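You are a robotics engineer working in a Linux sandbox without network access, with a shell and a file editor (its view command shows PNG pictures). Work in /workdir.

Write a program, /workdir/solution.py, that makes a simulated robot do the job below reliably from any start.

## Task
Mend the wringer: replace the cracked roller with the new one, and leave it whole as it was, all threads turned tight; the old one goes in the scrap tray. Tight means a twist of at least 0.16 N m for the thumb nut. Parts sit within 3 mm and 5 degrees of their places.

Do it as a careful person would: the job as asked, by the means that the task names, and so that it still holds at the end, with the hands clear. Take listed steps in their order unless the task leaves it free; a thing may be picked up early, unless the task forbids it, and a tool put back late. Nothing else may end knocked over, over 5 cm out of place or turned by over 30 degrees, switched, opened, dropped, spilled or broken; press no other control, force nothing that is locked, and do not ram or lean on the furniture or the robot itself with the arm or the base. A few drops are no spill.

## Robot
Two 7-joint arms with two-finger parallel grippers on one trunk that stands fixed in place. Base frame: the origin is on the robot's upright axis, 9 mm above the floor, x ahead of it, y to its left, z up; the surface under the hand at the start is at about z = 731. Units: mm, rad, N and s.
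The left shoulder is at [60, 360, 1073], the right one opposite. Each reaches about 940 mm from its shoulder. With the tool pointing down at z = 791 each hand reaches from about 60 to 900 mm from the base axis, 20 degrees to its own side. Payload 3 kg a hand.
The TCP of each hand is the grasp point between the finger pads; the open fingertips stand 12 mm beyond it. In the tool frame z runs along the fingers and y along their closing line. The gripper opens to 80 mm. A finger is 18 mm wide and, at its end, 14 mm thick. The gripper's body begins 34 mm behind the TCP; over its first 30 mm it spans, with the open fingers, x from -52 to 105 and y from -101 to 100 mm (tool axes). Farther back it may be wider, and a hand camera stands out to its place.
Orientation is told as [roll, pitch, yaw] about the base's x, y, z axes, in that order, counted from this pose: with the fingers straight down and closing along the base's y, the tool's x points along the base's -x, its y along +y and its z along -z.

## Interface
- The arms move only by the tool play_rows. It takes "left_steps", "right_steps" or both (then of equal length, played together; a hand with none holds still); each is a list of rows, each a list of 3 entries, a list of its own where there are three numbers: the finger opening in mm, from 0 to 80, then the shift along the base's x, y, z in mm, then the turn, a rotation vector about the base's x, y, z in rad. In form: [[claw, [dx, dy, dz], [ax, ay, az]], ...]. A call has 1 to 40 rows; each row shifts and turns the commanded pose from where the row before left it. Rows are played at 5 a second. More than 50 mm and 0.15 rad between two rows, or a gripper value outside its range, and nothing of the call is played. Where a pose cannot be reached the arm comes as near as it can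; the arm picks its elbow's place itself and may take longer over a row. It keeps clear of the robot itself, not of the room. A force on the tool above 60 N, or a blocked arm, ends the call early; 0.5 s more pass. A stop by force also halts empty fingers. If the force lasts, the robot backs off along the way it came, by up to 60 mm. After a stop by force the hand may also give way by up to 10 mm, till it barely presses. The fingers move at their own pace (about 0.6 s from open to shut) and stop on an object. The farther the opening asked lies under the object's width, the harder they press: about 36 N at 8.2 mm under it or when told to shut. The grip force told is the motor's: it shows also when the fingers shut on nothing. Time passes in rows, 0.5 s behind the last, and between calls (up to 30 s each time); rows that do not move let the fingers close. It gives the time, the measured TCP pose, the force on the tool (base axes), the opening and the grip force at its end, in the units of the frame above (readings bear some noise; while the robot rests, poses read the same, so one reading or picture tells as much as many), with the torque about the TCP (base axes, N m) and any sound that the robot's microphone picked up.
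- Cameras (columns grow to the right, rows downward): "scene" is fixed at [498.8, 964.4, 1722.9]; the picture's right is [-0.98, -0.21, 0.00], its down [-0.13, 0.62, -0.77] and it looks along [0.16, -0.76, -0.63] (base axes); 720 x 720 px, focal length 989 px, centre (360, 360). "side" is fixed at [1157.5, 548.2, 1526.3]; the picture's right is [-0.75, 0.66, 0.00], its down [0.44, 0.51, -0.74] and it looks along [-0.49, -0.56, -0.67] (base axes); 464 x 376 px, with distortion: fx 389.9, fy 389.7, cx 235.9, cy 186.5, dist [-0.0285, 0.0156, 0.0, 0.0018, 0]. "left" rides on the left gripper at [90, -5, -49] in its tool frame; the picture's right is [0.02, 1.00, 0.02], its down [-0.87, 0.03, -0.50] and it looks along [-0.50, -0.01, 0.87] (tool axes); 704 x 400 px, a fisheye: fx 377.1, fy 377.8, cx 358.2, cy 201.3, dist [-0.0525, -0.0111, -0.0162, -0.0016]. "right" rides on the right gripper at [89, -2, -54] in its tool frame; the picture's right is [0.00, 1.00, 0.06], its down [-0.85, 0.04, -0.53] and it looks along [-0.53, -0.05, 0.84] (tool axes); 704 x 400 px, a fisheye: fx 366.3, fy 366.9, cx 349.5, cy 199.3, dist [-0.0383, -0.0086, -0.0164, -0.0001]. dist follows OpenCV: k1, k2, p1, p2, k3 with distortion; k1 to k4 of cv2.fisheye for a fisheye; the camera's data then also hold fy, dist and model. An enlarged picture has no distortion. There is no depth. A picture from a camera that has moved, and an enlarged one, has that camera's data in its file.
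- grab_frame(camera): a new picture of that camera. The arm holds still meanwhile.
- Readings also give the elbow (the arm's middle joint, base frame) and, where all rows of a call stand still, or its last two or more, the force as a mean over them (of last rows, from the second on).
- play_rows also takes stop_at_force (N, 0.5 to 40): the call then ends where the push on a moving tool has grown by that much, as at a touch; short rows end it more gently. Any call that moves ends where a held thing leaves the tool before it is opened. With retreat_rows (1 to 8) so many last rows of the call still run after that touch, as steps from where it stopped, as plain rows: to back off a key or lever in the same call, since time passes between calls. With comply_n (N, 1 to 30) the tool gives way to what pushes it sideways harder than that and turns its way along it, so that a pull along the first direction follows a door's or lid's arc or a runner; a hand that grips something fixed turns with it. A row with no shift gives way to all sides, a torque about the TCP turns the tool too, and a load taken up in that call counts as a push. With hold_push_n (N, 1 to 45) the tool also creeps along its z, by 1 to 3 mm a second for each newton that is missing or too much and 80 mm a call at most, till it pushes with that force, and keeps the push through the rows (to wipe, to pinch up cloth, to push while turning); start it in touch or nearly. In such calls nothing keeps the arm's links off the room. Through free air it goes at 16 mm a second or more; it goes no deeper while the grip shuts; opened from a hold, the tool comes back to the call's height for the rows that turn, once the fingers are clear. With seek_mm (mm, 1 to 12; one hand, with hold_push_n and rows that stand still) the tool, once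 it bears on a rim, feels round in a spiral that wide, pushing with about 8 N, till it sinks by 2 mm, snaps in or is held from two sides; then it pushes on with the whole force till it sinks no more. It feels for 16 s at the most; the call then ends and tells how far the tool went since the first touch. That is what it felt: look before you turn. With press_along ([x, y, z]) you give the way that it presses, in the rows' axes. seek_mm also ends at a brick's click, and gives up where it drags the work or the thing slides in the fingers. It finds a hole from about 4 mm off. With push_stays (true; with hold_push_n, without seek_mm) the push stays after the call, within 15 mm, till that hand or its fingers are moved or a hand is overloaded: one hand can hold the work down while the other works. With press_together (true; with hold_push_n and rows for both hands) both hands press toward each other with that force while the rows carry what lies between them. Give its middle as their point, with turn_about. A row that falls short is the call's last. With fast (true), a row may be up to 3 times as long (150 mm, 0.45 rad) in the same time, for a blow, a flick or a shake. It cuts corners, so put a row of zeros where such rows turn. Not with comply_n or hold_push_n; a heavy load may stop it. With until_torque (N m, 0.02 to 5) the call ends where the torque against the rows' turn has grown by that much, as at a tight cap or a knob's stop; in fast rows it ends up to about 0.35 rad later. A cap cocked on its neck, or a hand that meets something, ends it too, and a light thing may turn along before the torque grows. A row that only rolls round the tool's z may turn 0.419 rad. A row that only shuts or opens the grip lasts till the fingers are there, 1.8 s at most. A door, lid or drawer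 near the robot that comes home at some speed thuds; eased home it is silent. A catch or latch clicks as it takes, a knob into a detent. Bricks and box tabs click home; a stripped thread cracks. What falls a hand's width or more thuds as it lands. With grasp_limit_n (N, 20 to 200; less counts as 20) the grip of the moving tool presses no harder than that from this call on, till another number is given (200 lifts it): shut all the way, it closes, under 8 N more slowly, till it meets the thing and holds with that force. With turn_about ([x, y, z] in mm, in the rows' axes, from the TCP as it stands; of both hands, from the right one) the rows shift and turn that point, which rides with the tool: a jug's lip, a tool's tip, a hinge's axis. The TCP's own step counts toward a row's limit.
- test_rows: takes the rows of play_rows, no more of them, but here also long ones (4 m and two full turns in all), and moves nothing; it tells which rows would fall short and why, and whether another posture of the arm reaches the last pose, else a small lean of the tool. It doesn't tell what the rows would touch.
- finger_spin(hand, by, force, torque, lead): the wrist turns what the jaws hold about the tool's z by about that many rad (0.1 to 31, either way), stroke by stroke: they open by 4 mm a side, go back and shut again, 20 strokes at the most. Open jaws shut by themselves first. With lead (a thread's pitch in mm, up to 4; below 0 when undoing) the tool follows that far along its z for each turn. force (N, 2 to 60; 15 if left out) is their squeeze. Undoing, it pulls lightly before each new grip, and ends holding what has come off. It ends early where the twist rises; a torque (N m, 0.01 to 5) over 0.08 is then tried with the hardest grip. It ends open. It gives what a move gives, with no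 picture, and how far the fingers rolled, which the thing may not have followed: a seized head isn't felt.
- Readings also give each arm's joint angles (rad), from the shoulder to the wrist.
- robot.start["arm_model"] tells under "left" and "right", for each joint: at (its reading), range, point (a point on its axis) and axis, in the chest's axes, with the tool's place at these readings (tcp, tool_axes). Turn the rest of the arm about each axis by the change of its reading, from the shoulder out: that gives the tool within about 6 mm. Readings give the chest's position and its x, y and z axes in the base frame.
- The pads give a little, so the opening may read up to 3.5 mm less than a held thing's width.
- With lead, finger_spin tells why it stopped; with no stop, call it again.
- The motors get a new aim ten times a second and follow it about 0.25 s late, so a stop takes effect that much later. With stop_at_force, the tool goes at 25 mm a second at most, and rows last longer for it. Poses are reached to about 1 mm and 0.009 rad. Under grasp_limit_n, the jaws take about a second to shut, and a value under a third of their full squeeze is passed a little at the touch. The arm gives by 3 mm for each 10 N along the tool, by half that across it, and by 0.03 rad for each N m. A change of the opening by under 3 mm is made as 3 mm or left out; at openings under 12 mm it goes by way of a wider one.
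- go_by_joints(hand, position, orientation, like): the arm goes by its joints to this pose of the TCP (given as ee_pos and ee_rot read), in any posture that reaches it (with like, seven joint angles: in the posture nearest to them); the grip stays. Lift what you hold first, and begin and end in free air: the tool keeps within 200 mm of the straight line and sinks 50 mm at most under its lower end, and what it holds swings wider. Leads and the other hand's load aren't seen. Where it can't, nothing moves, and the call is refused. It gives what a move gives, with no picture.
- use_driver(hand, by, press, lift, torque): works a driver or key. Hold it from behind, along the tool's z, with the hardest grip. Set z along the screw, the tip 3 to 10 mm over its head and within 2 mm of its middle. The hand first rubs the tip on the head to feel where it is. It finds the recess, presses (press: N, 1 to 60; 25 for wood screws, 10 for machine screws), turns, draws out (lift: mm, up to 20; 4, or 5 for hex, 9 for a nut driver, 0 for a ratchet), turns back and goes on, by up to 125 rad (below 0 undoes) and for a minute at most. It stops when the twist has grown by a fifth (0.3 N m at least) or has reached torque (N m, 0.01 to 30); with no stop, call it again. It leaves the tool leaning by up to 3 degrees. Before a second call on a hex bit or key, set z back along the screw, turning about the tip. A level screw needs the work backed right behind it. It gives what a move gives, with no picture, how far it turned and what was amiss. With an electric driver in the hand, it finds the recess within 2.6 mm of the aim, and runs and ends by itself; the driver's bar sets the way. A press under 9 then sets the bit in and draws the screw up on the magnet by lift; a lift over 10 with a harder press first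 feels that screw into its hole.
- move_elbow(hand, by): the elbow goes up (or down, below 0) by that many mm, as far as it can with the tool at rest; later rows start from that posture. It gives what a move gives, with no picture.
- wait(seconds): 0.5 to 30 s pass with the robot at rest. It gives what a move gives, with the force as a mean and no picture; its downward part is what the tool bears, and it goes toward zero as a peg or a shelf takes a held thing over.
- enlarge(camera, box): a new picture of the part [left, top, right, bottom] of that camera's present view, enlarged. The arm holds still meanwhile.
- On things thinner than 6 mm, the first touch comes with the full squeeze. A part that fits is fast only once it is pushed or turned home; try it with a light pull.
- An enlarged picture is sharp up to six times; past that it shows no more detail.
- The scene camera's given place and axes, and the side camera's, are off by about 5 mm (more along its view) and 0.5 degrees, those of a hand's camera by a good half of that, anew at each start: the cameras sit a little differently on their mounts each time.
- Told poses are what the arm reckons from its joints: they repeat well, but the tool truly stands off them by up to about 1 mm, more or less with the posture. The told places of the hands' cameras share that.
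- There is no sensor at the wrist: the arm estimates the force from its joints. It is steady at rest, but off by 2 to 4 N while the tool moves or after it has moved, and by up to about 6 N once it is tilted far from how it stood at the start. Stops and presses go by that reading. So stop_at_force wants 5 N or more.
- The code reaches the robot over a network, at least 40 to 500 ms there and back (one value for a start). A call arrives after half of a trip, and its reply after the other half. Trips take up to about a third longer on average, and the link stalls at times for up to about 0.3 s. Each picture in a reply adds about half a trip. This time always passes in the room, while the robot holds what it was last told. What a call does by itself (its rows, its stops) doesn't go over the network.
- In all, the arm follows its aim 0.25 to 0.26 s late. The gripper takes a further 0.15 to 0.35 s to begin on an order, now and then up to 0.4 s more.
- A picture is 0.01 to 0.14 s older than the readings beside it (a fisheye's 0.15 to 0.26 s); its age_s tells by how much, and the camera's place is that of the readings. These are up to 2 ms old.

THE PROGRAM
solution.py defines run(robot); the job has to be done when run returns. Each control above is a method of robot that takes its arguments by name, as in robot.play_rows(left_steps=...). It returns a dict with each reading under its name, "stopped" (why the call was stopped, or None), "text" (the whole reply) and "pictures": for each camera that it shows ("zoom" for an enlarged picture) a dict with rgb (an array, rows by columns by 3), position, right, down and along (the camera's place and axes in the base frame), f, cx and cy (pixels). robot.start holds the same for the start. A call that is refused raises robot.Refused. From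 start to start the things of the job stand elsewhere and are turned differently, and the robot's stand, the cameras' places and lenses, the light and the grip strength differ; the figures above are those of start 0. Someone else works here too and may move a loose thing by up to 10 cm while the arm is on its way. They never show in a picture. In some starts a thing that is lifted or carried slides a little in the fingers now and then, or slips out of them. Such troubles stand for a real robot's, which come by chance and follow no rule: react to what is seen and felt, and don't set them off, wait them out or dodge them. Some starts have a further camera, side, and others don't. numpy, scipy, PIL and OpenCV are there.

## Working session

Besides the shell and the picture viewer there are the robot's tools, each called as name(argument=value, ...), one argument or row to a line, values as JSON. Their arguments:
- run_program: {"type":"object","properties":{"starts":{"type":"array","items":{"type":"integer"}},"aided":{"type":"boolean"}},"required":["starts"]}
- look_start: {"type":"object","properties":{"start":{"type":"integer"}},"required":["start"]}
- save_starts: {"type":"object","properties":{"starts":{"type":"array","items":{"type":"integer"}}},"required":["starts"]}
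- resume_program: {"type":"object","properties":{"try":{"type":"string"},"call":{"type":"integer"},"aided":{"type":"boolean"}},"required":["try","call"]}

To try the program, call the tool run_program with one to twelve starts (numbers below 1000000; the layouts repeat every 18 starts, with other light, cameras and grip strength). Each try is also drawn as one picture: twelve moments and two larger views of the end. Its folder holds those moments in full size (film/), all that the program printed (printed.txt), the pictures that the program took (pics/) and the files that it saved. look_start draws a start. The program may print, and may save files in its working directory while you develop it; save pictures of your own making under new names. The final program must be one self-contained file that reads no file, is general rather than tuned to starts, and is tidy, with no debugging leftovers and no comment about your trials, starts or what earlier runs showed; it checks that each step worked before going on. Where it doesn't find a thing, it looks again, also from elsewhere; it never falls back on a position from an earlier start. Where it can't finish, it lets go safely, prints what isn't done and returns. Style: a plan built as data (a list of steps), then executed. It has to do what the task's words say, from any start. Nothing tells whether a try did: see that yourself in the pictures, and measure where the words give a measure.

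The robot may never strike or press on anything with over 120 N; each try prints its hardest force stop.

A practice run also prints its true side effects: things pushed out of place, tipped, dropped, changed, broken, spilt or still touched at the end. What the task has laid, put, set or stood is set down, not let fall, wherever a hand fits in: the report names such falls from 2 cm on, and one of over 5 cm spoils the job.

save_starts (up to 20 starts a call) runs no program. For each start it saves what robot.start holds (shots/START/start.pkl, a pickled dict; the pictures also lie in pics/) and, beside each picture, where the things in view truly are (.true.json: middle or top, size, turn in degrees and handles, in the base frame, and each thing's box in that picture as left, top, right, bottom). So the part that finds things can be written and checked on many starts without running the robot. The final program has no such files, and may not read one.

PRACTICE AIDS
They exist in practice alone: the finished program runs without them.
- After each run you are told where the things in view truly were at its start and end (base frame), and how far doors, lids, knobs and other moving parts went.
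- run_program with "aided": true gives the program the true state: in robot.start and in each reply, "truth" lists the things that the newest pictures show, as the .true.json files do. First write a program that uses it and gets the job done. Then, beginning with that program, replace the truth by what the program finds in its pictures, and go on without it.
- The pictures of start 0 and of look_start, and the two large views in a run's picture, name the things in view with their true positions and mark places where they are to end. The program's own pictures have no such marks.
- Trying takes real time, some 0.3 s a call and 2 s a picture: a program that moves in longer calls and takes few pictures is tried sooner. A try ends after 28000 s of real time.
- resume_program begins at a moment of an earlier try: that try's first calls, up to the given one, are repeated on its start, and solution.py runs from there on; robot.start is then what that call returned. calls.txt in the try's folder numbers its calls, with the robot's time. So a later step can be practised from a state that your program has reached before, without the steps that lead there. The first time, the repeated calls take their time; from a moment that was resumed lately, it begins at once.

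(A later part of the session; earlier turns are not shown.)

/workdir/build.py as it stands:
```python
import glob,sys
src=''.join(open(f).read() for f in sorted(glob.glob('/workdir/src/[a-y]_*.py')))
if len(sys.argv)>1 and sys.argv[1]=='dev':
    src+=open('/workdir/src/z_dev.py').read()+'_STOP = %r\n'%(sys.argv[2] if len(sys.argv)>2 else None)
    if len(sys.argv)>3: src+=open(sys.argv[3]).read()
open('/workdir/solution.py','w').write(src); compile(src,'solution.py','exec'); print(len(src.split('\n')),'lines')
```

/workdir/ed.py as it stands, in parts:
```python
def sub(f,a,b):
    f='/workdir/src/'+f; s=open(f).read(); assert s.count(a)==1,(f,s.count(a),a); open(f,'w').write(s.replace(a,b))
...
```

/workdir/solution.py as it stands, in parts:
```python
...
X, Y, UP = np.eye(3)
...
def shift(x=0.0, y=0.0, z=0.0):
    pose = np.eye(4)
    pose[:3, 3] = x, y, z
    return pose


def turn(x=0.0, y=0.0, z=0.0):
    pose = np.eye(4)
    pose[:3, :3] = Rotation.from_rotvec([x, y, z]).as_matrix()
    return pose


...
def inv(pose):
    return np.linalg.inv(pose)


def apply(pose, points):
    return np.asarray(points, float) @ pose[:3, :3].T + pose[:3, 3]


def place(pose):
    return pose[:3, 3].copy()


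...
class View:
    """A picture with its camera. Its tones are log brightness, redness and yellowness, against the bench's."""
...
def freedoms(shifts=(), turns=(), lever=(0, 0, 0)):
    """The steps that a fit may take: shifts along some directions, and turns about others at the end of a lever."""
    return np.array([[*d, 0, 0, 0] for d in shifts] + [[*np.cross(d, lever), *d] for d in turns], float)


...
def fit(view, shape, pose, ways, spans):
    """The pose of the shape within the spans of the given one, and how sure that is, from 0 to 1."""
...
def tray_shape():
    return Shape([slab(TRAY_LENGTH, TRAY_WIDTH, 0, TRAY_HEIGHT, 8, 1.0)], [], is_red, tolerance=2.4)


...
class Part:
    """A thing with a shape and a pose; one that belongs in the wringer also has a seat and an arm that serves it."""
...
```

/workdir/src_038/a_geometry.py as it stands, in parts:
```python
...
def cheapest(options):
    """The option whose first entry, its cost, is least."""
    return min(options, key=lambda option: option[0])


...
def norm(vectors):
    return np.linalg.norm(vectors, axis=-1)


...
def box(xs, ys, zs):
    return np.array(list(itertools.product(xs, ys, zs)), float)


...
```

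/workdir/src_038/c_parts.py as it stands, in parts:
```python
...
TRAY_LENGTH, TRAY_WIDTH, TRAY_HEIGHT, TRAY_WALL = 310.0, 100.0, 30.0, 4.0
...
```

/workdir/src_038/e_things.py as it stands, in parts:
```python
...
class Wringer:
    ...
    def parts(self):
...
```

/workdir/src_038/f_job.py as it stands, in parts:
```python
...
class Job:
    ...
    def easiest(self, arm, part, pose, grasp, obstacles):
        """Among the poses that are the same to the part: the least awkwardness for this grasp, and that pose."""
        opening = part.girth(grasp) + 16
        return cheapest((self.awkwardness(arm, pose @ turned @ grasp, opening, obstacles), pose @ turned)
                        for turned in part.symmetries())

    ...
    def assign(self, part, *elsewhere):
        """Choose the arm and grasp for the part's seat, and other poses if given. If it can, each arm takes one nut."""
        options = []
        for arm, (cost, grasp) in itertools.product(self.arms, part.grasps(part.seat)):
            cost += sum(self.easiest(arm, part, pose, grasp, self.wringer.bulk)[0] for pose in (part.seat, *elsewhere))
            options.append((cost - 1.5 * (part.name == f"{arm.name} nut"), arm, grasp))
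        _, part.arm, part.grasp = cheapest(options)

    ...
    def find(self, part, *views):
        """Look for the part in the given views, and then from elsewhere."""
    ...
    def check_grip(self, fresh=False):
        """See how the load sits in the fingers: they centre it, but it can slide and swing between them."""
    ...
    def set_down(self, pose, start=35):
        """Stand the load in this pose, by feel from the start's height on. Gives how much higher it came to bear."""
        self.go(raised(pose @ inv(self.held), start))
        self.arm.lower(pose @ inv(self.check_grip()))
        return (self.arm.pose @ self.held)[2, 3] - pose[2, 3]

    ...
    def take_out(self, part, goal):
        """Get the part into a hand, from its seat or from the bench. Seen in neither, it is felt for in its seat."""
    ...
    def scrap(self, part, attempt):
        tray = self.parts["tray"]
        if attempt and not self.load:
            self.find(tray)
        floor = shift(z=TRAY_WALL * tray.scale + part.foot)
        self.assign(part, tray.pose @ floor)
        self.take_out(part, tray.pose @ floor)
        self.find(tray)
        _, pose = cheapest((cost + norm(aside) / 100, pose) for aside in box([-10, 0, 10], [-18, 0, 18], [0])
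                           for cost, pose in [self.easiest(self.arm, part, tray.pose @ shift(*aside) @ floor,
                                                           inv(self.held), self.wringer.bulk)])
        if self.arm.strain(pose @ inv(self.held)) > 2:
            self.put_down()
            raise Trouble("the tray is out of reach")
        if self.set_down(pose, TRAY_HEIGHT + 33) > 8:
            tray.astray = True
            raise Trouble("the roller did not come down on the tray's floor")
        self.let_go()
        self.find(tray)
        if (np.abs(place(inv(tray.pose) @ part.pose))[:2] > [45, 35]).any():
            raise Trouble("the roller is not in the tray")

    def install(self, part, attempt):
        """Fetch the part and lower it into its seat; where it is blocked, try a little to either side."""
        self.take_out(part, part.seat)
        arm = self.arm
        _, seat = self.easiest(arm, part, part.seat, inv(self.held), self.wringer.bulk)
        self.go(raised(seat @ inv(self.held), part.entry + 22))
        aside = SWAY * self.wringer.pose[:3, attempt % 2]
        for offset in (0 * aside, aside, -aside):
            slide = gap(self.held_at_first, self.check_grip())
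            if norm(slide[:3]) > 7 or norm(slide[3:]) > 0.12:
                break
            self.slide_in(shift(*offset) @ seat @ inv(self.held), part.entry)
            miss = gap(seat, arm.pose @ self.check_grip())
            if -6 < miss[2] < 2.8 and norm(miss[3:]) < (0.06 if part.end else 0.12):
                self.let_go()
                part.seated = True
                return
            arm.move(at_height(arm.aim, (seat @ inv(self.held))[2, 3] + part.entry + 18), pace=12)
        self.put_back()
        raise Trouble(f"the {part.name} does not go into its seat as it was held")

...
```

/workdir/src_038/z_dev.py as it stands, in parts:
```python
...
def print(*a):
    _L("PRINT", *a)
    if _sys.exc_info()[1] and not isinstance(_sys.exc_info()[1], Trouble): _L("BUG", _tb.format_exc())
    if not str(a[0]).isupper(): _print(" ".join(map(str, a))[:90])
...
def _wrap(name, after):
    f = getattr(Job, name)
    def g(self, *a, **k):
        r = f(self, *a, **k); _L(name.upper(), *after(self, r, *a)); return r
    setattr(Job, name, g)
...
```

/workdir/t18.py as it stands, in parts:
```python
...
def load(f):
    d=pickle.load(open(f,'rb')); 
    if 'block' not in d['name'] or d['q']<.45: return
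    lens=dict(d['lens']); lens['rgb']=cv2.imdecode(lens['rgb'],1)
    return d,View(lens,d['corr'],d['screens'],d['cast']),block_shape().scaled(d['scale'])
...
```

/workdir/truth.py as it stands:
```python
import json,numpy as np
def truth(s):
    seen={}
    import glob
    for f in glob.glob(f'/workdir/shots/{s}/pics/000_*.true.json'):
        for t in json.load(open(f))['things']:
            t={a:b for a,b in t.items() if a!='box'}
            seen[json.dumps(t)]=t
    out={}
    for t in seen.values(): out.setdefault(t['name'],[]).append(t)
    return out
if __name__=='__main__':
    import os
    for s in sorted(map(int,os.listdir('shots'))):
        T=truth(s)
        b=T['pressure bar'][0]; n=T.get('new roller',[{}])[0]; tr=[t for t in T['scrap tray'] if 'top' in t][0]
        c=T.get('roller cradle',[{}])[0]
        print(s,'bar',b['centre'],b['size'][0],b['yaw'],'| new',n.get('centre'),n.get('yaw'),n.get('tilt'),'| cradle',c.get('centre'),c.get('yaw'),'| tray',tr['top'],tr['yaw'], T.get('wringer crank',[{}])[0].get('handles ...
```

```bash
cd /workdir && cat > t19.py <<'E'
import re,glob,numpy as np,sys
from truth import truth
for run in sys.argv[1:]:
  for f in sorted(glob.glob(f'runs/{run}_start*/dev.txt')):
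    st=int(f.split('start')[1].split('/')[0]); T=truth(st%18); tr=[t for t in T['scrap tray'] if 'top' in t][0]
    a=np.radians(tr['yaw']); ax=np.array([np.cos(a),np.sin(a)]); ax*=np.sign(ax[1]); R=np.array([ax,[-ax[1],ax[0]]])
    out=[];step=''
    for l in open(f):
        if l.startswith('STEP'): step=l.split()[1]
        m=re.match(r'FIT \d+ \w+ (tray|old roller) q=([\d.]+).* at \[([^\]]*)\]',l)
        if m and (m[1]=='tray' or step=='scrap'):
            p=np.array(m[3].split(),float); e=R@(p[:2]-tr['top'][:2])
            if abs(e[0])<120: out.append(f"{step[:2]}:{m[1][0]} {e[0]:.0f},{e[1]:.0f} q{m[2]}")
        if l.startswith('SET_DOWN old'): out.append('SD'+l.split()[-1])
    print(run,st,st%18,' | '.join(out))
E
python t19.py 025 031 033
```

```text
025 113 5 su:t -1,-1 q0.91 | sc:t -1,-2 q0.53 | sc:o -1,-1 q0.94 | SD0.7 | sc:t -0,-1 q0.91
025 114 6 su:t -1,-2 q0.91 | sc:t -2,-2 q0.79 | sc:o -1,-2 q0.85 | SD-1.5 | sc:t -1,-3 q0.91
025 115 7 su:t -0,-0 q0.91 | sc:t 25,-2 q0.42 | sc:t -66,-3 q0.08 | sc:t -3,2 q0.21 | sc:t 102,3 q0.03 | sc:t -79,-2 q0.13 | sc:o 115,-167 q0.03 | sc:o 112,-165 q0.04 | sc:o 114,-171 q0.01 | sc:o 115,-158 q0.04 | sc:o 116,-155 q0.04 | sc:o 104,-147 q0.05 | sc:o 101,-145 q0.05 | sc:o 97,-154 q0.01 | sc:o 104,-157 q0.01 | sc:o 115,-0 q0.04 | sc:o 117,-0 q0.04 | sc:o 118,-15 q0.07 | sc:o 118,2 q0.04 | sc:o 111,14 q0.05 | sc:o 108,12 q0.02 | sc:o 22,-108 q0.04 | sc:o 24,-100 q0.02 | sc:o 35,-71 q0.03 | sc:o 36,-73 q0.04 | sc:o 20,-87 q0.02 | sc:o 20,-85 q0.00 | sc:o 33,-72 q0.09 | sc:o 31,-79 q0.06 | sc:o 26,-52 q0.03 | sc:o 28,-47 q0.03 | sc:o 33,-76 q0.03 | sc:o 31,-82 q0.06 | sc:o 36,-33 q0.02 | sc:o 37,-32 q0.03 | sc:o 46,-41 q0.05 | sc:o 52,-31 q0.06 | sc:o 39,-23 q0.05 | sc:o 39,-24 q0.04 | sc:o -26,-224 q0.02 | sc:o -26,-233 q0.04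 | sc:o -5,-169 q0.01 | sc:o -4,-167 q0.01 | sc:o -4,-166 q0.06 | sc:o -10,-181 q0.03 | sc:o -2,-153 q0.01 | sc:o 4,-154 q0.01 | sc:o -1,-159 q0.07 | sc:o -3,-164 q0.05 | sc:o 14,-108 q0.05 | sc:o 21,-114 q0.09 | sc:o 13,-133 q0.05 | sc:o 10,-139 q0.05 | sc:o 39,-67 q0.05 | sc:o 36,-75 q0.12 | sc:o 22,-113 q0.04 | sc:o 22,-112 q0.05 | sc:o 5,-100 q0.01 | sc:o 3,-101 q0.01 | sc:o -5,-74 q0.02 | sc:o -4,-76 q0.02 | sc:o 4,-102 q0.02 | sc:o 5,-109 q0.02 | sc:o -6,-71 q0.02 | sc:o -6,-70 q0.03 | sc:o -0,-92 q0.02 | sc:o 1,-95 q0.02 | sc:o -5,-66 q0.02 | sc:o -5,-66 q0.02 | sc:o -6,-66 q0.02 | sc:o -6,-70 q0.02 | sc:o -9,-56 q0.02 | sc:o -9,-57 q0.01 | sc:o -6,-67 q0.04 | sc:o -7,-64 q0.04 | sc:o -34,-110 q0.08 | sc:o -41,-110 q0.08 | sc:o -53,-94 q0.05 | sc:o -54,-94 q0.03 | sc:o -60,-92 q0.08 | sc:o -56,-96 q0.14 | sc:o -61,-77 q0.04 | sc:o -65,-74 q0.02 | sc:o -56,-91 q0.10 | sc:o -55,-94 q0.09 | sc:o -68,-70 q0.04 | sc:o -68,-69 q0.02 | sc:o -46,-85 q0.07 | sc:o -45,-87 q0.06 | sc:o -81,-57 q0.04 | sc:o -77,-59 q0.04 | sc:o -71,-68 q0.07 | sc:o -75,-65 q0.06 | sc:o 41,-162 q0.01 | sc:o 48,-167 q0.01 | sc:o 4,-131 q0.02 | sc:o 10,-136 q0.02 | sc:o 17,-141 q0.01 | sc:o 20,-145 q0.01 | sc:o 10,-134 q0.02 | sc:o 4,-130 q0.01 | sc:o 7,-133 q0.01 | sc:o 17,-139 q0.01 | sc:o -6,-119 q0.04 | sc:o -6,-119 q0.03 | sc:o -4,-121 q0.02 | sc:o -2,-122 q0.02 | sc:o -19,-105 q0.04 | sc:o -18,-107 q0.05 | sc:o -31,-98 q0.07 | sc:o -25,-104 q0.06 | sc:o 116,-143 q0.04 | sc:o 115,-177 q0.05 | sc:o 111,-177 q0.04 | sc:o 100,-170 q0.02 | sc:o 105,-167 q0.02 | sc:o 120,-164 q0.05 | sc:o 98,-165 q0.02 | sc:o 97,-165 q0.02 | sc:o 114,-159 q0.03 | sc:o 110,-168 q0.02 | sc:o 101,-154 q0.04 | sc:o 95,-153 q0.03 | sc:o 108,-157 q0.02 | sc:o 106,-158 q0.01 | sc:o 79,-154 q0.02 | sc:o 84,-155 q0.02 |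 sc:o 109,-147 q0.01 | sc:o 107,-144 q0.01 | sc:o 118,-157 q0.06 | sc:o 115,-157 q0.05 | sc:o 106,-147 q0.05 | sc:o 105,-147 q0.04 | sc:o 99,-158 q0.01 | sc:o 101,-164 q0.01 | sc:o 115,-1 q0.04 | sc:o 117,-1 q0.05 | sc:o 119,-8 q0.08 | sc:o 83,-1 q0.07 | sc:o 81,-1 q0.07 | sc:o 113,9 q0.05 | sc:o 113,10 q0.04 | sc:o 19,-109 q0.07 | sc:o 24,-95 q0.02 | sc:o 43,-73 q0.05 | sc:o 43,-78 q0.04 | sc:o 26,-71 q0.02 | sc:o 26,-72 q0.02 | sc:o 35,-72 q0.08 | sc:o 34,-75 q0.08 | sc:o 37,-66 q0.02 | sc:o 39,-62 q0.02 | sc:o 34,-58 q0.07 | sc:o 30,-68 q0.04 | sc:o 42,-58 q0.04 | sc:o 39,-64 q0.03 | sc:o 41,-27 q0.05 | sc:o 51,-34 q0.05 | sc:o 59,-20 q0.03 | sc:o 60,-19 q0.04 | sc:o -26,-225 q0.02 | sc:o -28,-234 q0.04 | sc:o -9,-179 q0.01 | sc:o -14,-190 q0.01 | sc:o -4,-164 q0.06 | sc:o -9,-178 q0.02 | sc:o -2,-153 q0.01 | sc:o 3,-153 q0.01 | sc:o -1,-159 q0.07 | sc:o -1,-157 q0.06 | sc:o 14,-107 q0.04 | sc:o 21,-115 q0.09 | sc:o 13,-133 q0.04 | sc:o 10,-140 q0.04 | sc:o 38,-68 q0.04 | sc:o 37,-70 q0.11 | sc:o 21,-113 q0.04 | sc:o 20,-115 q0.04 | sc:o -2,-84 q0.01 | sc:o -4,-78 q0.02 | sc:o -1,-76 q0.02 | sc:o -2,-76 q0.02 | sc:o 3,-102 q0.01 | sc:o 4,-106 q0.01 | sc:o -6,-71 q0.02 | sc:o -6,-72 q0.03 | sc:o 1,-93 q0.01 | sc:o 2,-97 q0.02 | sc:o -7,-65 q0.02 | sc:o -7,-65 q0.02 | sc:o -6,-62 q0.02 | sc:o -7,-62 q0.01 | sc:o -10,-55 q0.02 | sc:o -9,-59 q0.03 | sc:o -6,-69 q0.03 | sc:o -6,-68 q0.04 | sc:o -39,-104 q0.08 | sc:o -43,-108 q0.10 | sc:o -47,-103 q0.04 | sc:o -40,-110 q0.01 | sc:o -60,-92 q0.07 | sc:o -53,-98 q0.10 | sc:o -63,-81 q0.04 | sc:o -60,-84 q0.02 | sc:o -53,-91 q0.11 | sc:o -50,-93 q0.10 | sc:o -70,-66 q0.04 | sc:o -74,-65 q0.03 | sc:o -46,-84 q0.06 | sc:o -45,-84 q0.06 | sc:o -76,-61 q0.04 | sc:o -80,-58 q0.04 | sc:o -73,-67 q0.06 | sc:o -78,-64 q0.05 | sc:o 43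,-162 q0.01 | sc:o 39,-159 q0.01 | sc:o 52,-168 q0.02 | sc:o 61,-175 q0.02 | sc:o 21,-145 q0.01 | sc:o 18,-143 q0.01 | sc:o 13,-136 q0.02 | sc:o 15,-138 q0.02 | sc:o 10,-135 q0.01 | sc:o 5,-130 q0.01 | sc:o -6,-118 q0.04 | sc:o -7,-118 q0.03 | sc:o -1,-132 q0.02 | sc:o 4,-135 q0.02 | sc:o -18,-106 q0.04 | sc:o -20,-103 q0.05 | sc:o -32,-96 q0.08 | sc:o -24,-105 q0.05 | sc:o 119,-172 q0.04 | sc:o 109,-167 q0.02 | sc:o 118,-170 q0.03 | sc:o 112,-169 q0.03 | sc:o 116,-171 q0.03 | sc:o 115,-161 q0.02 | sc:o 111,-159 q0.02 | sc:o 109,-164 q0.02 | sc:o 116,-164 q0.02 | sc:o 97,-158 q0.02 | sc:o 100,-160 q0.02 | sc:o 110,-156 q0.02 | sc:o 112,-156 q0.01 | sc:o 94,-149 q0.05 | sc:o 92,-149 q0.04 | sc:o 95,-154 q0.01 | sc:o 100,-155 q0.01 | sc:o 116,-167 q0.04 | sc:o 113,-171 q0.04 | sc:o 110,-157 q0.05 | sc:o 111,-155 q0.04 | sc:o 111,-179 q0.01 | sc:o 103,-180 q0.01 | sc:o 103,-146 q0.05 | sc:o 103,-147 q0.04 | sc:o 96,-154 q0.01 | sc:o 103,-150 q0.01 | sc:o 115,-1 q0.04 | sc:o 118,-2 q0.04 | sc:o 118,-15 q0.06 | sc:o 117,-16 q0.04 | sc:o 113,-13 q0.04 | sc:o 114,-16 q0.05 | sc:o 82,-1 q0.06 | sc:o 76,-3 q0.06 | sc:o 109,13 q0.05 | sc:o 107,13 q0.02 | sc:o 19,-109 q0.06 | sc:o 21,-104 q0.04 | sc:o 41,-72 q0.06 | sc:o 42,-67 q0.07 | sc:o 46,-57 q0.03 | sc:o 51,-58 q0.05 | sc:o 34,-73 q0.12 | sc:o 34,-74 q0.06 | sc:o 25,-71 q0.02 | sc:o 25,-70 q0.02 | sc:o 38,-57 q0.06 | sc:o 38,-65 q0.06 | sc:o 34,-49 q0.03 | sc:o 30,-58 q0.02 | sc:o 46,-39 q0.08 | sc:o 46,-44 q0.06 | sc:o 65,-17 q0.04 | sc:o 65,-16 q0.05 | sc:o -24,-225 q0.02 | sc:o -27,-232 q0.05 | sc:o -10,-182 q0.01 | sc:o -17,-201 q0.01 | sc:o -4,-165 q0.05 | sc:o -12,-184 q0.02 | sc:o 3,-154 q0.01 | sc:o 4,-152 q0.02 | sc:o -2,-159 q0.07 | sc:o -5,-166 q0.05 | sc:o 14,-106 q0.05 | sc:o 20,-118 q0.08 | sc:o 13,-133 q0.05 |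 sc:o 13,-131 q0.06 | sc:o 40,-68 q0.06 | sc:o 43,-64 q0.12 | sc:o 19,-118 q0.05 | sc:o 20,-120 q0.05 | sc:o 2,-96 q0.01 | sc:o 1,-96 q0.01 | sc:o -5,-74 q0.02 | sc:o -5,-73 q0.02 | sc:o -5,-71 q0.01 | sc:o -5,-71 q0.02 | sc:o -6,-70 q0.02 | sc:o -6,-69 q0.03 | sc:o -6,-58 q0.01 | sc:o -8,-56 q0.02 | sc:o -5,-66 q0.02 | sc:o -5,-66 q0.02 | sc:o -9,-67 q0.01 | sc:o -9,-66 q0.01 | sc:o -10,-55 q0.02 | sc:o -10,-56 q0.02 | sc:o -6,-69 q0.04 | sc:o -6,-67 q0.04 | sc:o -24,-113 q0.08 | sc:o -25,-114 q0.02 | sc:o -54,-93 q0.05 | sc:o -64,-84 q0.04 | sc:o -59,-93 q0.08 | sc:o -53,-99 q0.11 | sc:o -67,-76 q0.04 | sc:o -68,-75 q0.03 | sc:o -55,-91 q0.11 | sc:o -48,-95 q0.08 | sc:o -76,-71 q0.03 | sc:o -77,-70 q0.02 | sc:o -47,-85 q0.07 | sc:o -48,-82 q0.06 | sc:o -81,-57 q0.04 | sc:o -78,-59 q0.04 | sc:o -72,-68 q0.07 | sc:o -71,-67 q0.06 | sc:o 42,-162 q0.01 | sc:o 48,-167 q0.01 | sc:o 4,-130 q0.02 | sc:o 9,-135 q0.02 | sc:o 13,-140 q0.01 | sc:o 17,-143 q0.01 | sc:o -1,-125 q0.02 | sc:o 0,-126 q0.02 | sc:o 7,-133 q0.01 | sc:o 18,-140 q0.01 | sc:o -22,-114 q0.04 | sc:o -23,-114 q0.03 | sc:o -3,-122 q0.03 | sc:o -3,-121 q0.02 | sc:o -28,-111 q0.05 | sc:o -35,-105 q0.04 | sc:o -25,-92 q0.08 | sc:o -13,-99 q0.02 | sc:o 109,-166 q0.02 | sc:o 116,-170 q0.03 | sc:o 118,-166 q0.03 | sc:o 112,-168 q0.02 | sc:o 100,-164 q0.02 | sc:o 108,-159 q0.02 | sc:o 111,-160 q0.02 | sc:o 116,-164 q0.03 | sc:o 101,-154 q0.04 | sc:o 101,-154 q0.03 | sc:o 109,-157 q0.02 | sc:o 109,-159 q0.01 | sc:o 94,-149 q0.05 | sc:o 91,-148 q0.04 | sc:o 95,-154 q0.01 | sc:o 98,-154 q0.01 | sc:o 116,-157 q0.06 | sc:o 117,-156 q0.05 | sc:o 104,-146 q0.05 | sc:o 102,-145 q0.05 | sc:o 114,-1 q0.04 | sc:o 119,-1 q0.04 | sc:o 116,-17 q0.07 | sc:o 113,-14 q0.04 | sc:o 82,0 q0.06 | sc:o 78,-2 q0.07 | sc:o 111,14 q0.05 | sc:o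 110,13 q0.02 | sc:o 20,-109 q0.06 | sc:o 25,-96 q0.03 | sc:o 35,-70 q0.04 | sc:o 35,-73 q0.06 | sc:o 37,-68 q0.02 | sc:o 38,-65 q0.03 | sc:o 35,-73 q0.07 | sc:o 36,-70 q0.05 | sc:o 33,-41 q0.02 | sc:o 32,-42 q0.03 | sc:o 27,-59 q0.06 | sc:o 29,-57 q0.09 | sc:o 30,-62 q0.03 | sc:o 29,-63 q0.04 | sc:o 55,-43 q0.09 | sc:o 57,-37 q0.07 | sc:o 42,-15 q0.03 | sc:o 43,-12 q0.03 | sc:o -26,-225 q0.02 | sc:o -27,-234 q0.04 | sc:o -5,-170 q0.01 | sc:o -4,-167 q0.01 | sc:o -4,-165 q0.04 | sc:o -11,-182 q0.02 | sc:o -2,-153 q0.01 | sc:o 4,-153 q0.01 | sc:o -1,-160 q0.06 | sc:o 0,-156 q0.05 | sc:o 20,-114 q0.03 | sc:o 22,-117 q0.13 | sc:o 15,-127 q0.05 | sc:o 15,-128 q0.04 | sc:o 37,-68 q0.04 | sc:o 33,-78 q0.11 | sc:o 30,-119 q0.04 | sc:o 27,-125 q0.05 | sc:o 2,-97 q0.01 | sc:o 2,-95 q0.01 | sc:o -2,-83 q0.01 | sc:o -5,-76 q0.02 | sc:o -3,-72 q0.01 | sc:o -5,-70 q0.01 | sc:o -6,-70 q0.02 | sc:o -6,-70 q0.03 | sc:o -9,-60 q0.01 | sc:o -8,-58 q0.01 | sc:o -7,-65 q0.02 | sc:o -7,-64 q0.02 | sc:o -7,-62 q0.02 | sc:o -7,-59 q0.02 | sc:o -14,-39 q0.01 | sc:o -11,-51 q0.02 | sc:o -6,-67 q0.04 | sc:o -7,-64 q0.04 | sc:o -41,-108 q0.07 | sc:o -40,-112 q0.07 | sc:o -59,-86 q0.05 | sc:o -66,-81 q0.05 | sc:o -56,-85 q0.06 | sc:o -65,-82 q0.08 | sc:o -65,-81 q0.04 | sc:o -63,-82 q0.02 | sc:o -54,-91 q0.10 | sc:o -52,-93 q0.09 | sc:o -70,-66 q0.04 | sc:o -70,-65 q0.04 | sc:o -60,-79 q0.06 | sc:o -56,-84 q0.04 | sc:o -80,-57 q0.04 | sc:o -76,-61 q0.03 | sc:o -71,-68 q0.06 | sc:o -73,-66 q0.05 | sc:o 42,-165 q0.01 | sc:o 47,-169 q0.01 | sc:o 9,-135 q0.02 | sc:o 13,-139 q0.02 | sc:o 15,-141 q0.01 | sc:o 18,-144 q0.01 | sc:o -2,-124 q0.02 | sc:o -1,-125 q0.02 | sc:o 7,-132 q0.01 | sc:o 2,-128 q0.01 | sc:o -19,-116 q0.04 | sc:o -22,-114 q0.03 | sc:o -14,-113 q0.03 | sc:o -11,-115 q0.02 | sc:o -30,-108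 q0.05 | sc:o -29,-109 q0.04 | sc:o -31,-98 q0.07 | sc:o -21,-108 q0.03 | sc:o 118,-175 q0.05 | sc:o 119,-161 q0.03 | sc:o 118,-162 q0.04 | sc:o 111,-169 q0.03 | sc:o 108,-170 q0.04 | sc:o 103,-162 q0.02 | sc:o 105,-160 q0.02 | sc:o 94,-168 q0.02 | sc:o 104,-172 q0.02 | sc:o 94,-159 q0.02 | sc:o 95,-159 q0.02 | sc:o 97,-162 q0.01 | sc:o 98,-163 q0.01 | sc:o 79,-154 q0.02 | sc:o 76,-154 q0.02 | sc:o 95,-153 q0.01 | sc:o 97,-155 q0.01 | sc:o 32,-152 q0.02 | sc:o 30,-151 q0.02 | sc:o 41,-142 q0.02 | sc:o 39,-140 q0.02 | sc:o 31,-148 q0.03 | sc:o 31,-148 q0.02 | sc:o 53,-141 q0.02 | sc:o 57,-143 q0.02 | sc:o 37,-145 q0.03 | sc:o 38,-146 q0.02 | sc:o 54,-136 q0.01 | sc:o 58,-139 q0.02 | sc:o 37,-141 q0.01 | sc:o 36,-140 q0.01 | sc:o 45,-108 q0.02 | sc:o 45,-108 q0.03 | sc:o 47,-139 q0.01 | sc:o 43,-138 q0.01 | sc:o 113,-166 q0.04 | sc:o 109,-172 q0.04 | sc:o 116,-160 q0.05 | sc:o 104,-146 q0.06 | sc:o 102,-145 q0.05 | sc:o 108,-170 q0.02 | sc:o 104,-169 q0.02 | sc:o 116,-1 q0.04 | sc:o 114,-2 q0.04 | sc:o 116,-7 q0.06 | sc:o 117,-16 q0.07 | sc:o 113,-14 q0.05 | sc:o 119,-16 q0.04 | sc:o 110,-10 q0.07 | sc:o 108,-11 q0.05 | sc:o 100,-16 q0.05 | sc:o 101,-14 q0.04 | sc:o 19,-109 q0.05 | sc:o 24,-97 q0.03 | sc:o 34,-69 q0.04 | sc:o 32,-74 q0.04 | sc:o 38,-67 q0.02 | sc:o 43,-60 q0.02 | sc:o 36,-73 q0.07 | sc:o 31,-78 q0.07 | sc:o 45,-51 q0.03 | sc:o 50,-44 q0.02 | sc:o 33,-75 q0.05 | sc:o 32,-79 q0.08 | sc:o 41,-60 q0.03 | sc:o 47,-50 q0.03 | sc:o 49,-26 q0.06 | sc:o 52,-34 q0.06 | sc:o 56,-31 q0.04 | sc:o 57,-30 q0.04 | sc:o -26,-224 q0.02 | sc:o -27,-233 q0.04 | sc:o -10,-191 q0.01 | sc:o -20,-208 q0.01 | sc:o -4,-165 q0.06 | sc:o -10,-179 q0.02 | sc:o 3,-154 q0.01 | sc:o 5,-150 q0.02 | sc:o -5,-160 q0.05 | sc:o -3,-154 q0.05 | sc:o 20,-113 q0.03 | sc:o 20,-107 q0.09 | sc:o 13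,-133 q0.06 | sc:o 10,-139 q0.06 | sc:o 37,-68 q0.04 | sc:o 35,-72 q0.13 | sc:o 30,-119 q0.04 | sc:o 26,-127 q0.06 | sc:o 9,-122 q0.01 | sc:o 11,-129 q0.02 | sc:o -3,-83 q0.02 | sc:o -5,-76 q0.02 | sc:o -9,-67 q0.01 | sc:o -9,-66 q0.02 | sc:o -6,-71 q0.02 | sc:o -6,-71 q0.03 | sc:o 1,-92 q0.01 | sc:o 3,-100 q0.02 | sc:o -8,-65 q0.03 | sc:o -8,-64 q0.03 | sc:o -5,-67 q0.02 | sc:o -6,-62 q0.02 | sc:o -25,-58 q0.02 | sc:o -25,-57 q0.02 | sc:o -6,-67 q0.04 | sc:o -7,-65 q0.05 | sc:o -31,-111 q0.09 | sc:o -46,-106 q0.06 | sc:o -45,-105 q0.06 | sc:o -40,-109 q0.02 | sc:o -50,-100 q0.10 | sc:o -51,-101 q0.13 | sc:o -63,-82 q0.04 | sc:o -61,-84 q0.02 | sc:o -55,-91 q0.10 | sc:o -51,-92 q0.07 | sc:o -76,-75 q0.03 | sc:o -77,-75 q0.02 | sc:o -64,-81 q0.04 | sc:o -59,-89 q0.03 | sc:o -81,-72 q0.05 | sc:o -82,-71 q0.03 | sc:o -75,-71 q0.03 | sc:o -78,-70 q0.03 | sc:o 41,-162 q0.01 | sc:o 46,-166 q0.01 | sc:o 42,-161 q0.02 | sc:o 56,-171 q0.01 | sc:o 15,-142 q0.01 | sc:o 19,-145 q0.01 | sc:o 0,-126 q0.02 | sc:o -3,-123 q0.03 | sc:o 6,-132 q0.01 | sc:o 5,-131 q0.01 | sc:o -19,-118 q0.03 | sc:o -21,-116 q0.02 | sc:o -2,-132 q0.02 | sc:o 2,-136 q0.01 | sc:o -20,-105 q0.04 | sc:o -17,-107 q0.05 | sc:o -32,-97 q0.07 | sc:o -23,-106 q0.04 | sc:o 116,-142 q0.04 | sc:o 120,-175 q0.04 | sc:o 119,-174 q0.06 | sc:o 103,-170 q0.02 | sc:o 115,-173 q0.03 | sc:o 112,-168 q0.04 | sc:o 112,-171 q0.03 | sc:o 100,-165 q0.02 | sc:o 102,-165 q0.02 | sc:o 117,-160 q0.02 | sc:o 119,-167 q0.02 | sc:o 101,-157 q0.03 | sc:o 107,-159 q0.03 | sc:o 98,-163 q0.01 | sc:o 98,-162 q0.01 | sc:o 78,-151 q0.05 | sc:o 77,-151 q0.04 | sc:o 103,-149 q0.02 | sc:o 106,-148 q0.01 | sc:o 40,-144 q0.02 | sc:o 38,-144 q0.02 | sc:o 41,-142 q0.02 | sc:o 42,-142 q0.02 | sc:o 33,-148 q0.02 | sc:o 31,-147 q0.02 | sc:o 57,-141 q0.02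 | sc:o 56,-141 q0.02 | sc:o 41,-146 q0.02 | sc:o 40,-146 q0.02 | sc:o 40,-131 q0.01 | sc:o 48,-125 q0.01 | sc:o 50,-144 q0.01 | sc:o 46,-143 q0.02 | sc:o 41,-106 q0.02 | sc:o 42,-106 q0.03 | sc:o 69,-139 q0.01 | sc:o 80,-145 q0.03
025 116 8 su:t -1,-0 q0.92
025 117 9 su:t 0,-1 q0.91 | sc:t -1,0 q0.78 | sc:o -1,-0 q0.91 | SD-0.2 | sc:t 1,-2 q0.91
025 118 10 su:t -1,0 q0.90 | sc:t -4,-1 q0.83 | sc:o -4,-2 q0.79 | SD0.6 | sc:t -1,-1 q0.79
025 119 11 su:t 1,-2 q0.91 | sc:t -1,-2 q0.88 | sc:o -1,-2 q0.92 | SD-1.7 | sc:t 1,-1 q0.90
025 120 12 su:t -2,-1 q0.93 | sc:t -3,-3 q0.92 | sc:o -2,-3 q0.93 | SD5.4 | sc:t -2,-2 q0.91
025 121 13 su:t -1,-0 q0.95 | sc:t 3,-1 q0.85 | sc:o 2,-1 q0.87 | SD0.1 | sc:t -2,-0 q0.92
025 122 14 su:t -2,-2 q0.91 | sc:t -1,-2 q0.86 | sc:o 0,-2 q0.64 | SD-0.2 | sc:t -1,-2 q0.91
025 123 15 su:t -0,-1 q0.91 | sc:t -2,-2 q0.79 | sc:o -3,-3 q0.85 | SD0.7 | sc:t 0,-1 q0.91
025 124 16 su:t -0,-3 q0.94 | sc:t -1,-1 q0.62 | sc:o -2,-1 q0.89 | SD0.2 | sc:t 0,-4 q0.91
031 125 17 su:t 0,-2 q0.91 | sc:t -4,0 q0.79 | sc:o -3,0 q0.68 | SD-0.2 | sc:t -2,-2 q0.60
031 126 0 su:t -2,-2 q0.91 | sc:t -1,-2 q0.89 | sc:o 1,-3 q0.93 | SD-0.3 | sc:t -1,-3 q0.91
031 127 1 su:t -0,-1 q0.89 | sc:t -5,-1 q0.95 | sc:o -4,-0 q0.83 | SD2.0 | sc:t 1,-3 q0.50
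031 128 2 su:t 0,-3 q0.91 | sc:t -1,-1 q0.92 | sc:o -1,-1 q0.90 | SD-0.5 | sc:t 1,-3 q0.91
031 129 3 su:t 0,-3 q0.90 | sc:t -1,-3 q0.85 | sc:o -1,-3 q0.86 | SD-0.3 | sc:t -0,-2 q0.84
031 130 4 su:t -1,-0 q0.93 | sc:t -4,-2 q0.74 | sc:o -3,-1 q0.95 | SD0.6 | sc:t -0,-1 q0.51
031 131 5 su:t 0,-0 q0.92 | sc:t -2,-2 q0.59 | sc:o -2,-1 q0.87 | SD-1.0 | sc:t 2,-2 q0.52
031 132 6 su:t -1,-2 q0.91 | sc:t -2,-2 q0.95 | sc:o -2,-2 q0.89 | SD-0.6 | sc:t 0,-2 q0.70
031 133 7 su:t -3,-1 q0.91 | sc:t -4,-2 q0.82 | sc:o -3,-1 q0.85 | SD2.8 | sc:t -2,-2 q0.65
031 134 8 su:t 1,0 q0.91 | sc:t -2,-0 q0.94 | sc:o -2,0 q0.85 | SD-0.2 | sc:t 2,-1 q0.77
031 135 9 su:t -0,-1 q0.90 | sc:t -1,-2 q0.84 | sc:o 0,-1 q0.90 | SD1.4 | sc:t -2,-2 q0.61
031 136 10 su:t -1,-0 q0.93 | sc:t -3,-0 q0.95 | sc:o -3,-0 q0.92 | SD-1.1 | sc:t 0,-1 q0.48 | sc:t -1,-1 q0.91
033 129 3 su:t 0,-3 q0.91 | sc:t -1,-3 q0.87 | sc:o 0,-4 q0.86 | SD-0.9 | sc:t -1,-2 q0.83
033 137 11 su:t -1,0 q0.91 | sc:t -2,-2 q0.92 | sc:o -1,-2 q0.94 | SD-0.7 | sc:t -0,-0 q0.57
033 142 16 su:t 1,-1 q0.91 | sc:t -1,-1 q0.89 | sc:o -1,-1 q0.90 | SD1.0 | sc:t 2,-3 q0.51
033 144 0 su:t -2,-1 q0.91 | sc:t -3,-2 q0.87 | sc:o -3,-1 q0.79 | SD1.0 | sc:t 1,-1 q0.58
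033 146 2 su:t -1,-2 q0.95 | sc:t -2,-2 q0.95 | sc:o -2,-2 q0.89 | SD0.0 | sc:t -1,-3 q0.81
033 147 3 su:t -0,-1 q0.85 | sc:t -4,-2 q0.66 | sc:o -3,-1 q0.77 | SD0.5 | sc:t -1,-2 q0.82
```

```bash
cd /workdir; cat runs/038_start157/pics/222_left.json | tr -d ' \n' | cut -c1-600; echo; grep -n "class View" -A28 src/b_*.py; grep -n "def glance" -A14 src/d_*.py; grep -n "def view" -A12 src/d_*.py; grep -n "def route" -A42 src/d_*.py
```

```text
{"position":[622.3,221.8,1036.7],"right":[0.5954,0.5156,0.6162],"down":[0.3347,-0.8563,0.3931],"along":[0.7304,-0.0279,-0.6824],"f":342.5,"cx":344.3,"cy":205.5,"fy":343.1,"dist":[-0.024,-0.014,-0.0143,0.0003],"model":"fisheye","age_s":0.203}

61:class View:
62-    """A picture with its camera. Its tones are log brightness, redness and yellowness, against the bench's."""
63-
64-    def __init__(self, picture, correction=np.eye(4), screens=(), cast=None):
65-        self.lens = picture
66-        self.told = camera_pose(picture)
67-        self.pose = self.told @ correction
68-        self.screens = list(screens)
69-        smooth = cv2.GaussianBlur(np.asarray(picture["rgb"], np.float32), (0, 0), 1.0)
70-        red, green, blue = np.moveaxis(np.log(smooth + 10), 2, 0)
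71-        tones = np.dstack([(red + green) / 2, 2 * (red - green), 1.5 * (green - blue)])
72-        usual = np.median(tones[::4, ::4], axis=(0, 1))
73-        self.cast = usual[1:] if cast is None else cast
74-        self.tones = tones - np.float32([usual[0], *self.cast])
75-        self.size = np.array(tones.shape[1::-1])
76-
77-    def pixels(self, points):
78-        return to_pixels(self.lens, apply(inv(self.pose), points))
79-
80-    def shows(self, pixels, margin=4):
81-        """Which pixels are in the picture and not behind a screen such as a finger."""
82-        seen = ((pixels > margin) & (pixels < self.size - 1 - margin)).all(-1)
83-        if self.lens.get("model") == "fisheye":
84-            seen &= norm(pixels - [self.lens["cx"], self.lens["cy"]]) < 0.485 * self.size[0]
85-        for screen in self.screens:
86-            seen &= ~within(self.pixels(screen), pixels)
87-        return seen
88-
89-    def from_above(self, measure, z):
214:    def glance(self):
215-        """The hand camera's whole picture."""
216-        self.pause()
217-        return View(self.robot.grab_frame(camera=self.name)["pictures"][self.name], self.correction, self.screens())
218-
219-    def look(self, points):
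220-        """A square of the hand camera's picture around the points, enlarged."""
221-        self.pause()
222-        size = np.array(self.lens["rgb"].shape[1::-1])
223-        pixels = np.clip(to_pixels(self.lens, apply(inv(self.pose @ self.mount @ self.correction), points)), 0, size)
224-        side = int(np.clip(np.ptp(pixels, axis=0).max(), 100, size.min()))
225-        left, top = np.clip((pixels.min(0) + pixels.max(0) - side) / 2, 0, size - side).astype(int).tolist()
226-        reply = self.robot.enlarge(camera=self.name, box=[left, top, left + side, top + side])
227-        return View(reply["pictures"]["zoom"], self.correction, self.screens(), self.cast)
228-
155:    def route(self, target, level, vias=()):
156-        """Up to the level, across by way of the vias, and down to the target, in short steps at the end."""
157-        stops = [at_height(pose, max(level, pose[2, 3])) for pose in (self.aim, *vias, target)]
158-        stops += [raised(target, z) for z in (48, 36, 24, 12) if z < level - target[2, 3]]
159-        return [*map(self.drawn_in, stops), target]
160-
161-    def travel(self, target, level, vias=()):
162-        """Follow the route, and once more if the upper arm spins round on the way."""
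163-        for _ in range(2):
164-            if self.spin > SHOULDER_RANGE:
165-                self.unwind(level)
166-            self.move(*self.route(target, level, vias))
167-            if self.spin <= SHOULDER_RANGE:
168-                return
169-
170-    def unwind(self, level):
171-        """Turn the shoulder's joints back to the middle of their ranges, where the upper arm stands upright."""
172-        point = self.shoulder + [555, 0, 40]
173-        self.move(*self.route(shift(*point), level))
174-        with contextlib.suppress(self.robot.Refused):
175-            self.robot.move_elbow(hand=self.name, by=150)
176-        with contextlib.suppress(self.robot.Refused):
177-            self.note(self.robot.go_by_joints(hand=self.name, position=point.tolist(), orientation=[0, 0, 0],
178-                                              like=UPRIGHT_POSTURE))
179-        self.aim = self.pose
180-
181-    def reaches(self, *targets):
182-        poses = [self.aim] + self.path(targets, 80)
183-        poses = [poses[int(n)] for n in np.linspace(0, len(poses) - 1, min(len(poses), 40))]
184-        reply = self.robot.test_rows(**{f"{self.name}_steps": self.rows(poses)})
185-        return "fall short" not in reply["text"]
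186-
187-    def feel(self, *targets, force=8.0, pace=5.0):
188-        """Move till something is touched. Tells whether something was."""
189-        return not self.play(self.path(targets, pace), stop_at_force=force)
190-
191-    def hover(self, target, height):
192-        """Go to that height over the target. Gives the aim that makes up for the arm's sideways lag there."""
193-        self.move(raised(target, height), pace=12)
194-        return nudged(target, gap(self.pose, self.aim) * [1, 1, 0, 1, 1, 1])
195-
196-    def lower(self, target):
197-        """Come down till something bears the hand, gently near the target. Tells whether something does."""
```

```bash
cd /workdir && cat > t20.py <<'E'
import json,pickle,numpy as np
from PIL import Image
from solution import *
np.set_printoptions(precision=1,suppress=True)
p=json.load(open('runs/038_start157/pics/222_left.json')); p['rgb']=np.array(Image.open('runs/038_start157/pics/222_left.png').convert('RGB'))
for k in ('position','right','down','along'): p[k]=np.array(p[k])
from truth import truth
tr=[t for t in truth(13)['scrap tray'] if 'top' in t][0]; print(tr)
k=0.924; true=shift(707,176,743.6)@turn(z=np.radians(tr['yaw']))
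v=View(p); part=Part('tray',tray_shape(),k)
for d in (-20,-13,-6,0,6,13,20):
    g=true@shift(d)
    ways=freedoms([X,Y],[UP],place(g)-apply(g,part.shape.middle))
    q,s=fit(v,part.shape,g,ways,[16,16,16/143])
    print(d,place(inv(true)@q),round(s,2),place(q))
E
python t20.py; python build.py dev "scrap old roller"
```

```text
{'name': 'scrap tray', 'top': [707.0, 176.0, 747.0], 'size': [279.0, 85.0], 'yaw': -49.0}
-20 [-14.6   1.4   0. ] 0.81 [698.5 188.  743.6]
-13 [4.5 1.7 0. ] 0.9 [711.2 173.7 743.6]
-6 [4.5 1.7 0. ] 0.94 [711.2 173.7 743.6]
0 [4.5 1.7 0. ] 0.95 [711.3 173.7 743.6]
6 [4.5 1.7 0. ] 0.95 [711.2 173.7 743.6]
13 [4.5 1.7 0. ] 0.94 [711.2 173.7 743.6]
20 [4.5 1.7 0. ] 0.9 [711.2 173.7 743.6]
1804 lines
```

```bash
cd /workdir && python - <<'E'
from ed import sub, between
sub('f_job.py','''        floor = shift(z=TRAY_WALL * tray.scale + part.foot)
        self.assign(part, tray.pose @ floor)
        self.take_out(part, tray.pose @ floor)
        self.find(tray)
        _, pose = cheapest((cost + norm(aside) / 100, pose) for aside in box([-10, 0, 10], [-18, 0, 18], [0])
                           for cost, pose in [self.easiest(self.arm, part, tray.pose @ shift(*aside) @ floor,
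''','''        known, floor = tray.pose, shift(z=TRAY_WALL * tray.scale + part.foot)
        self.assign(part, known @ floor)
        self.take_out(part, known @ floor)
        # Past its load the hand sees only one end of the tray. Unless the tray has been moved, the earlier look holds.
        self.find(tray)
        if (np.abs(place(inv(known) @ tray.pose))[:2] < [26, 6]).all():
            tray.pose = known
        _, pose = cheapest((cost + abs(aside) / 100, pose) for aside in (-18, 0, 18)
                           for cost, pose in [self.easiest(self.arm, part, tray.pose @ shift(y=aside) @ floor,
''')
sub('f_job.py','''        if self.set_down(pose, TRAY_HEIGHT + 33) > 8:
''','''        if self.lay_level(pose) > 8:
''')
sub('f_job.py','''    def install(self, part, attempt):
''','''    def lay_level(self, pose):
        """Set the roller down in the tray. If it bears high and aslant, an axle is on the wall: move it off that."""
        for _ in range(3):
            early = self.set_down(pose, TRAY_HEIGHT + 33)
            axis = (self.arm.pose @ self.check_grip())[:3, 0]
            if early < 1.5 or abs(axis[2]) < 0.025:
                break
            pose = shift(*-12 * np.sign(axis[2]) * axis[:2]) @ pose
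        return early

    def install(self, part, attempt):
''')
E
cat ed.py; grep -n "def shift" -A4 src/a_geometry.py; diff -r src src_038 | head -60
cat > b_tray.py <<'E'
def _body(job):
    job.parts["tray"].pose = job.parts["tray"].pose @ shift(BIAS)
_wrap("lay_level", lambda s, r, *a: (r, "tilt %.3f" % (s.arm.pose @ s.held)[2, 0], place(s.arm.pose @ s.held)))
E
sed 's/BIAS/21/' b_tray.py > /tmp/b1.py; python res.py runs/031_start126/state_scrap_old_roller.pkl 'scrap old roller' 'scrap old roller' /tmp/b1.py
```

```text
def sub(f,a,b):
    f='/workdir/src/'+f; s=open(f).read(); assert s.count(a)==1,(f,s.count(a),a); open(f,'w').write(s.replace(a,b))
def between(f,a,b,new):
    f='/workdir/src/'+f; s=open(f).read(); assert s.count(a)==1,(f,s.count(a),a); i=s.index(a); j=s.index(b,i+1) if b else len(s); open(f,'w').write(s[:i]+new+s[j:])
29:def shift(x=0.0, y=0.0, z=0.0):
30-    pose = np.eye(4)
31-    pose[:3, 3] = x, y, z
32-    return pose
33-
diff -r src/f_job.py src_038/f_job.py
634,637c634,636
<         known, floor = tray.pose, shift(z=TRAY_WALL * tray.scale + part.foot)
<         self.assign(part, known @ floor)
<         self.take_out(part, known @ floor)
<         # Past its load the hand sees only one end of the tray. Unless the tray has been moved, the earlier look holds.
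---
>         floor = shift(z=TRAY_WALL * tray.scale + part.foot)
>         self.assign(part, tray.pose @ floor)
>         self.take_out(part, tray.pose @ floor)
639,642c638,639
<         if (np.abs(place(inv(known) @ tray.pose))[:2] < [26, 6]).all():
<             tray.pose = known
<         _, pose = cheapest((cost + abs(aside) / 100, pose) for aside in (-18, 0, 18)
<                            for cost, pose in [self.easiest(self.arm, part, tray.pose @ shift(y=aside) @ floor,
---
>         _, pose = cheapest((cost + norm(aside) / 100, pose) for aside in box([-10, 0, 10], [-18, 0, 18], [0])
>                            for cost, pose in [self.easiest(self.arm, part, tray.pose @ shift(*aside) @ floor,
647c644
<         if self.lay_level(pose) > 8:
---
>         if self.set_down(pose, TRAY_HEIGHT + 33) > 8:
654,663d650
< 
<     def lay_level(self, pose):
<         """Set the roller down in the tray. If it bears high and aslant, an axle is on the wall: move it off that."""
<         for _ in range(3):
<             early = self.set_down(pose, TRAY_HEIGHT + 33)
<             axis = (self.arm.pose @ self.check_grip())[:3, 0]
<             if early < 1.5 or abs(axis[2]) < 0.025:
<                 break
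<             pose = shift(*-12 * np.sign(axis[2]) * axis[:2]) @ pose
<         return early
1823 lines
call 214
```

resume_program(
  try="031_start126",
  call=214,
)

```text
start 126: the program ran to its end; ended at 605 s after 43 calls; force stops 0; side effects: none; picture: runs/039_start126/film.png
truly, at the start (base frame, mm): new roller middle [792.0, 205.0, 749.0], turned -101.0 degrees; bearing block middle [792.0, -29.0, 867.0], turned -96.0 degrees; bearing block middle [769.0, -252.0, 867.0], turned -96.0 degrees; pressure bar middle [780.0, -141.0, 897.0], turned -96.0 degrees; thumb nut middle [795.0, 1.0, 910.0], turned -96.0 degrees; thumb nut middle [766.0, -282.0, 910.0], turned -96.0 degrees; cracked roller middle [780.0, -141.0, 839.0], turned -96.0 degrees; scrap tray top [601.0, -423.0, 735.0], turned -106.0 degrees
truly, at the end (base frame, mm): new roller middle [792.0, 205.0, 749.0], turned -101.0 degrees; bearing block middle [684.0, -68.0, 754.0], turned 173.0 degrees; bearing block middle [743.0, -426.0, 754.0], turned -96.0 degrees; pressure bar middle [609.0, -54.0, 738.0], turned -96.0 degrees; thumb nut middle [674.0, 5.0, 737.0], turned 88.0 degrees; thumb nut middle [654.0, -226.0, 737.0], turned -10.0 degrees; cracked roller middle [611.0, -408.0, 754.0], turned -106.0 degrees; scrap tray top [601.0, -423.0, 735.0], turned -106.0 degrees; scrap tray middle [601.0, -423.0, 745.0], turned -106.0 degrees
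truly, parts that move: wringer crank turns from 0 (shut) to 360 (open) degrees: -0 at the start, -0 to -0 on the way, -0 at the end
scrap old roller: the roller did not come down on the tray's floor
```

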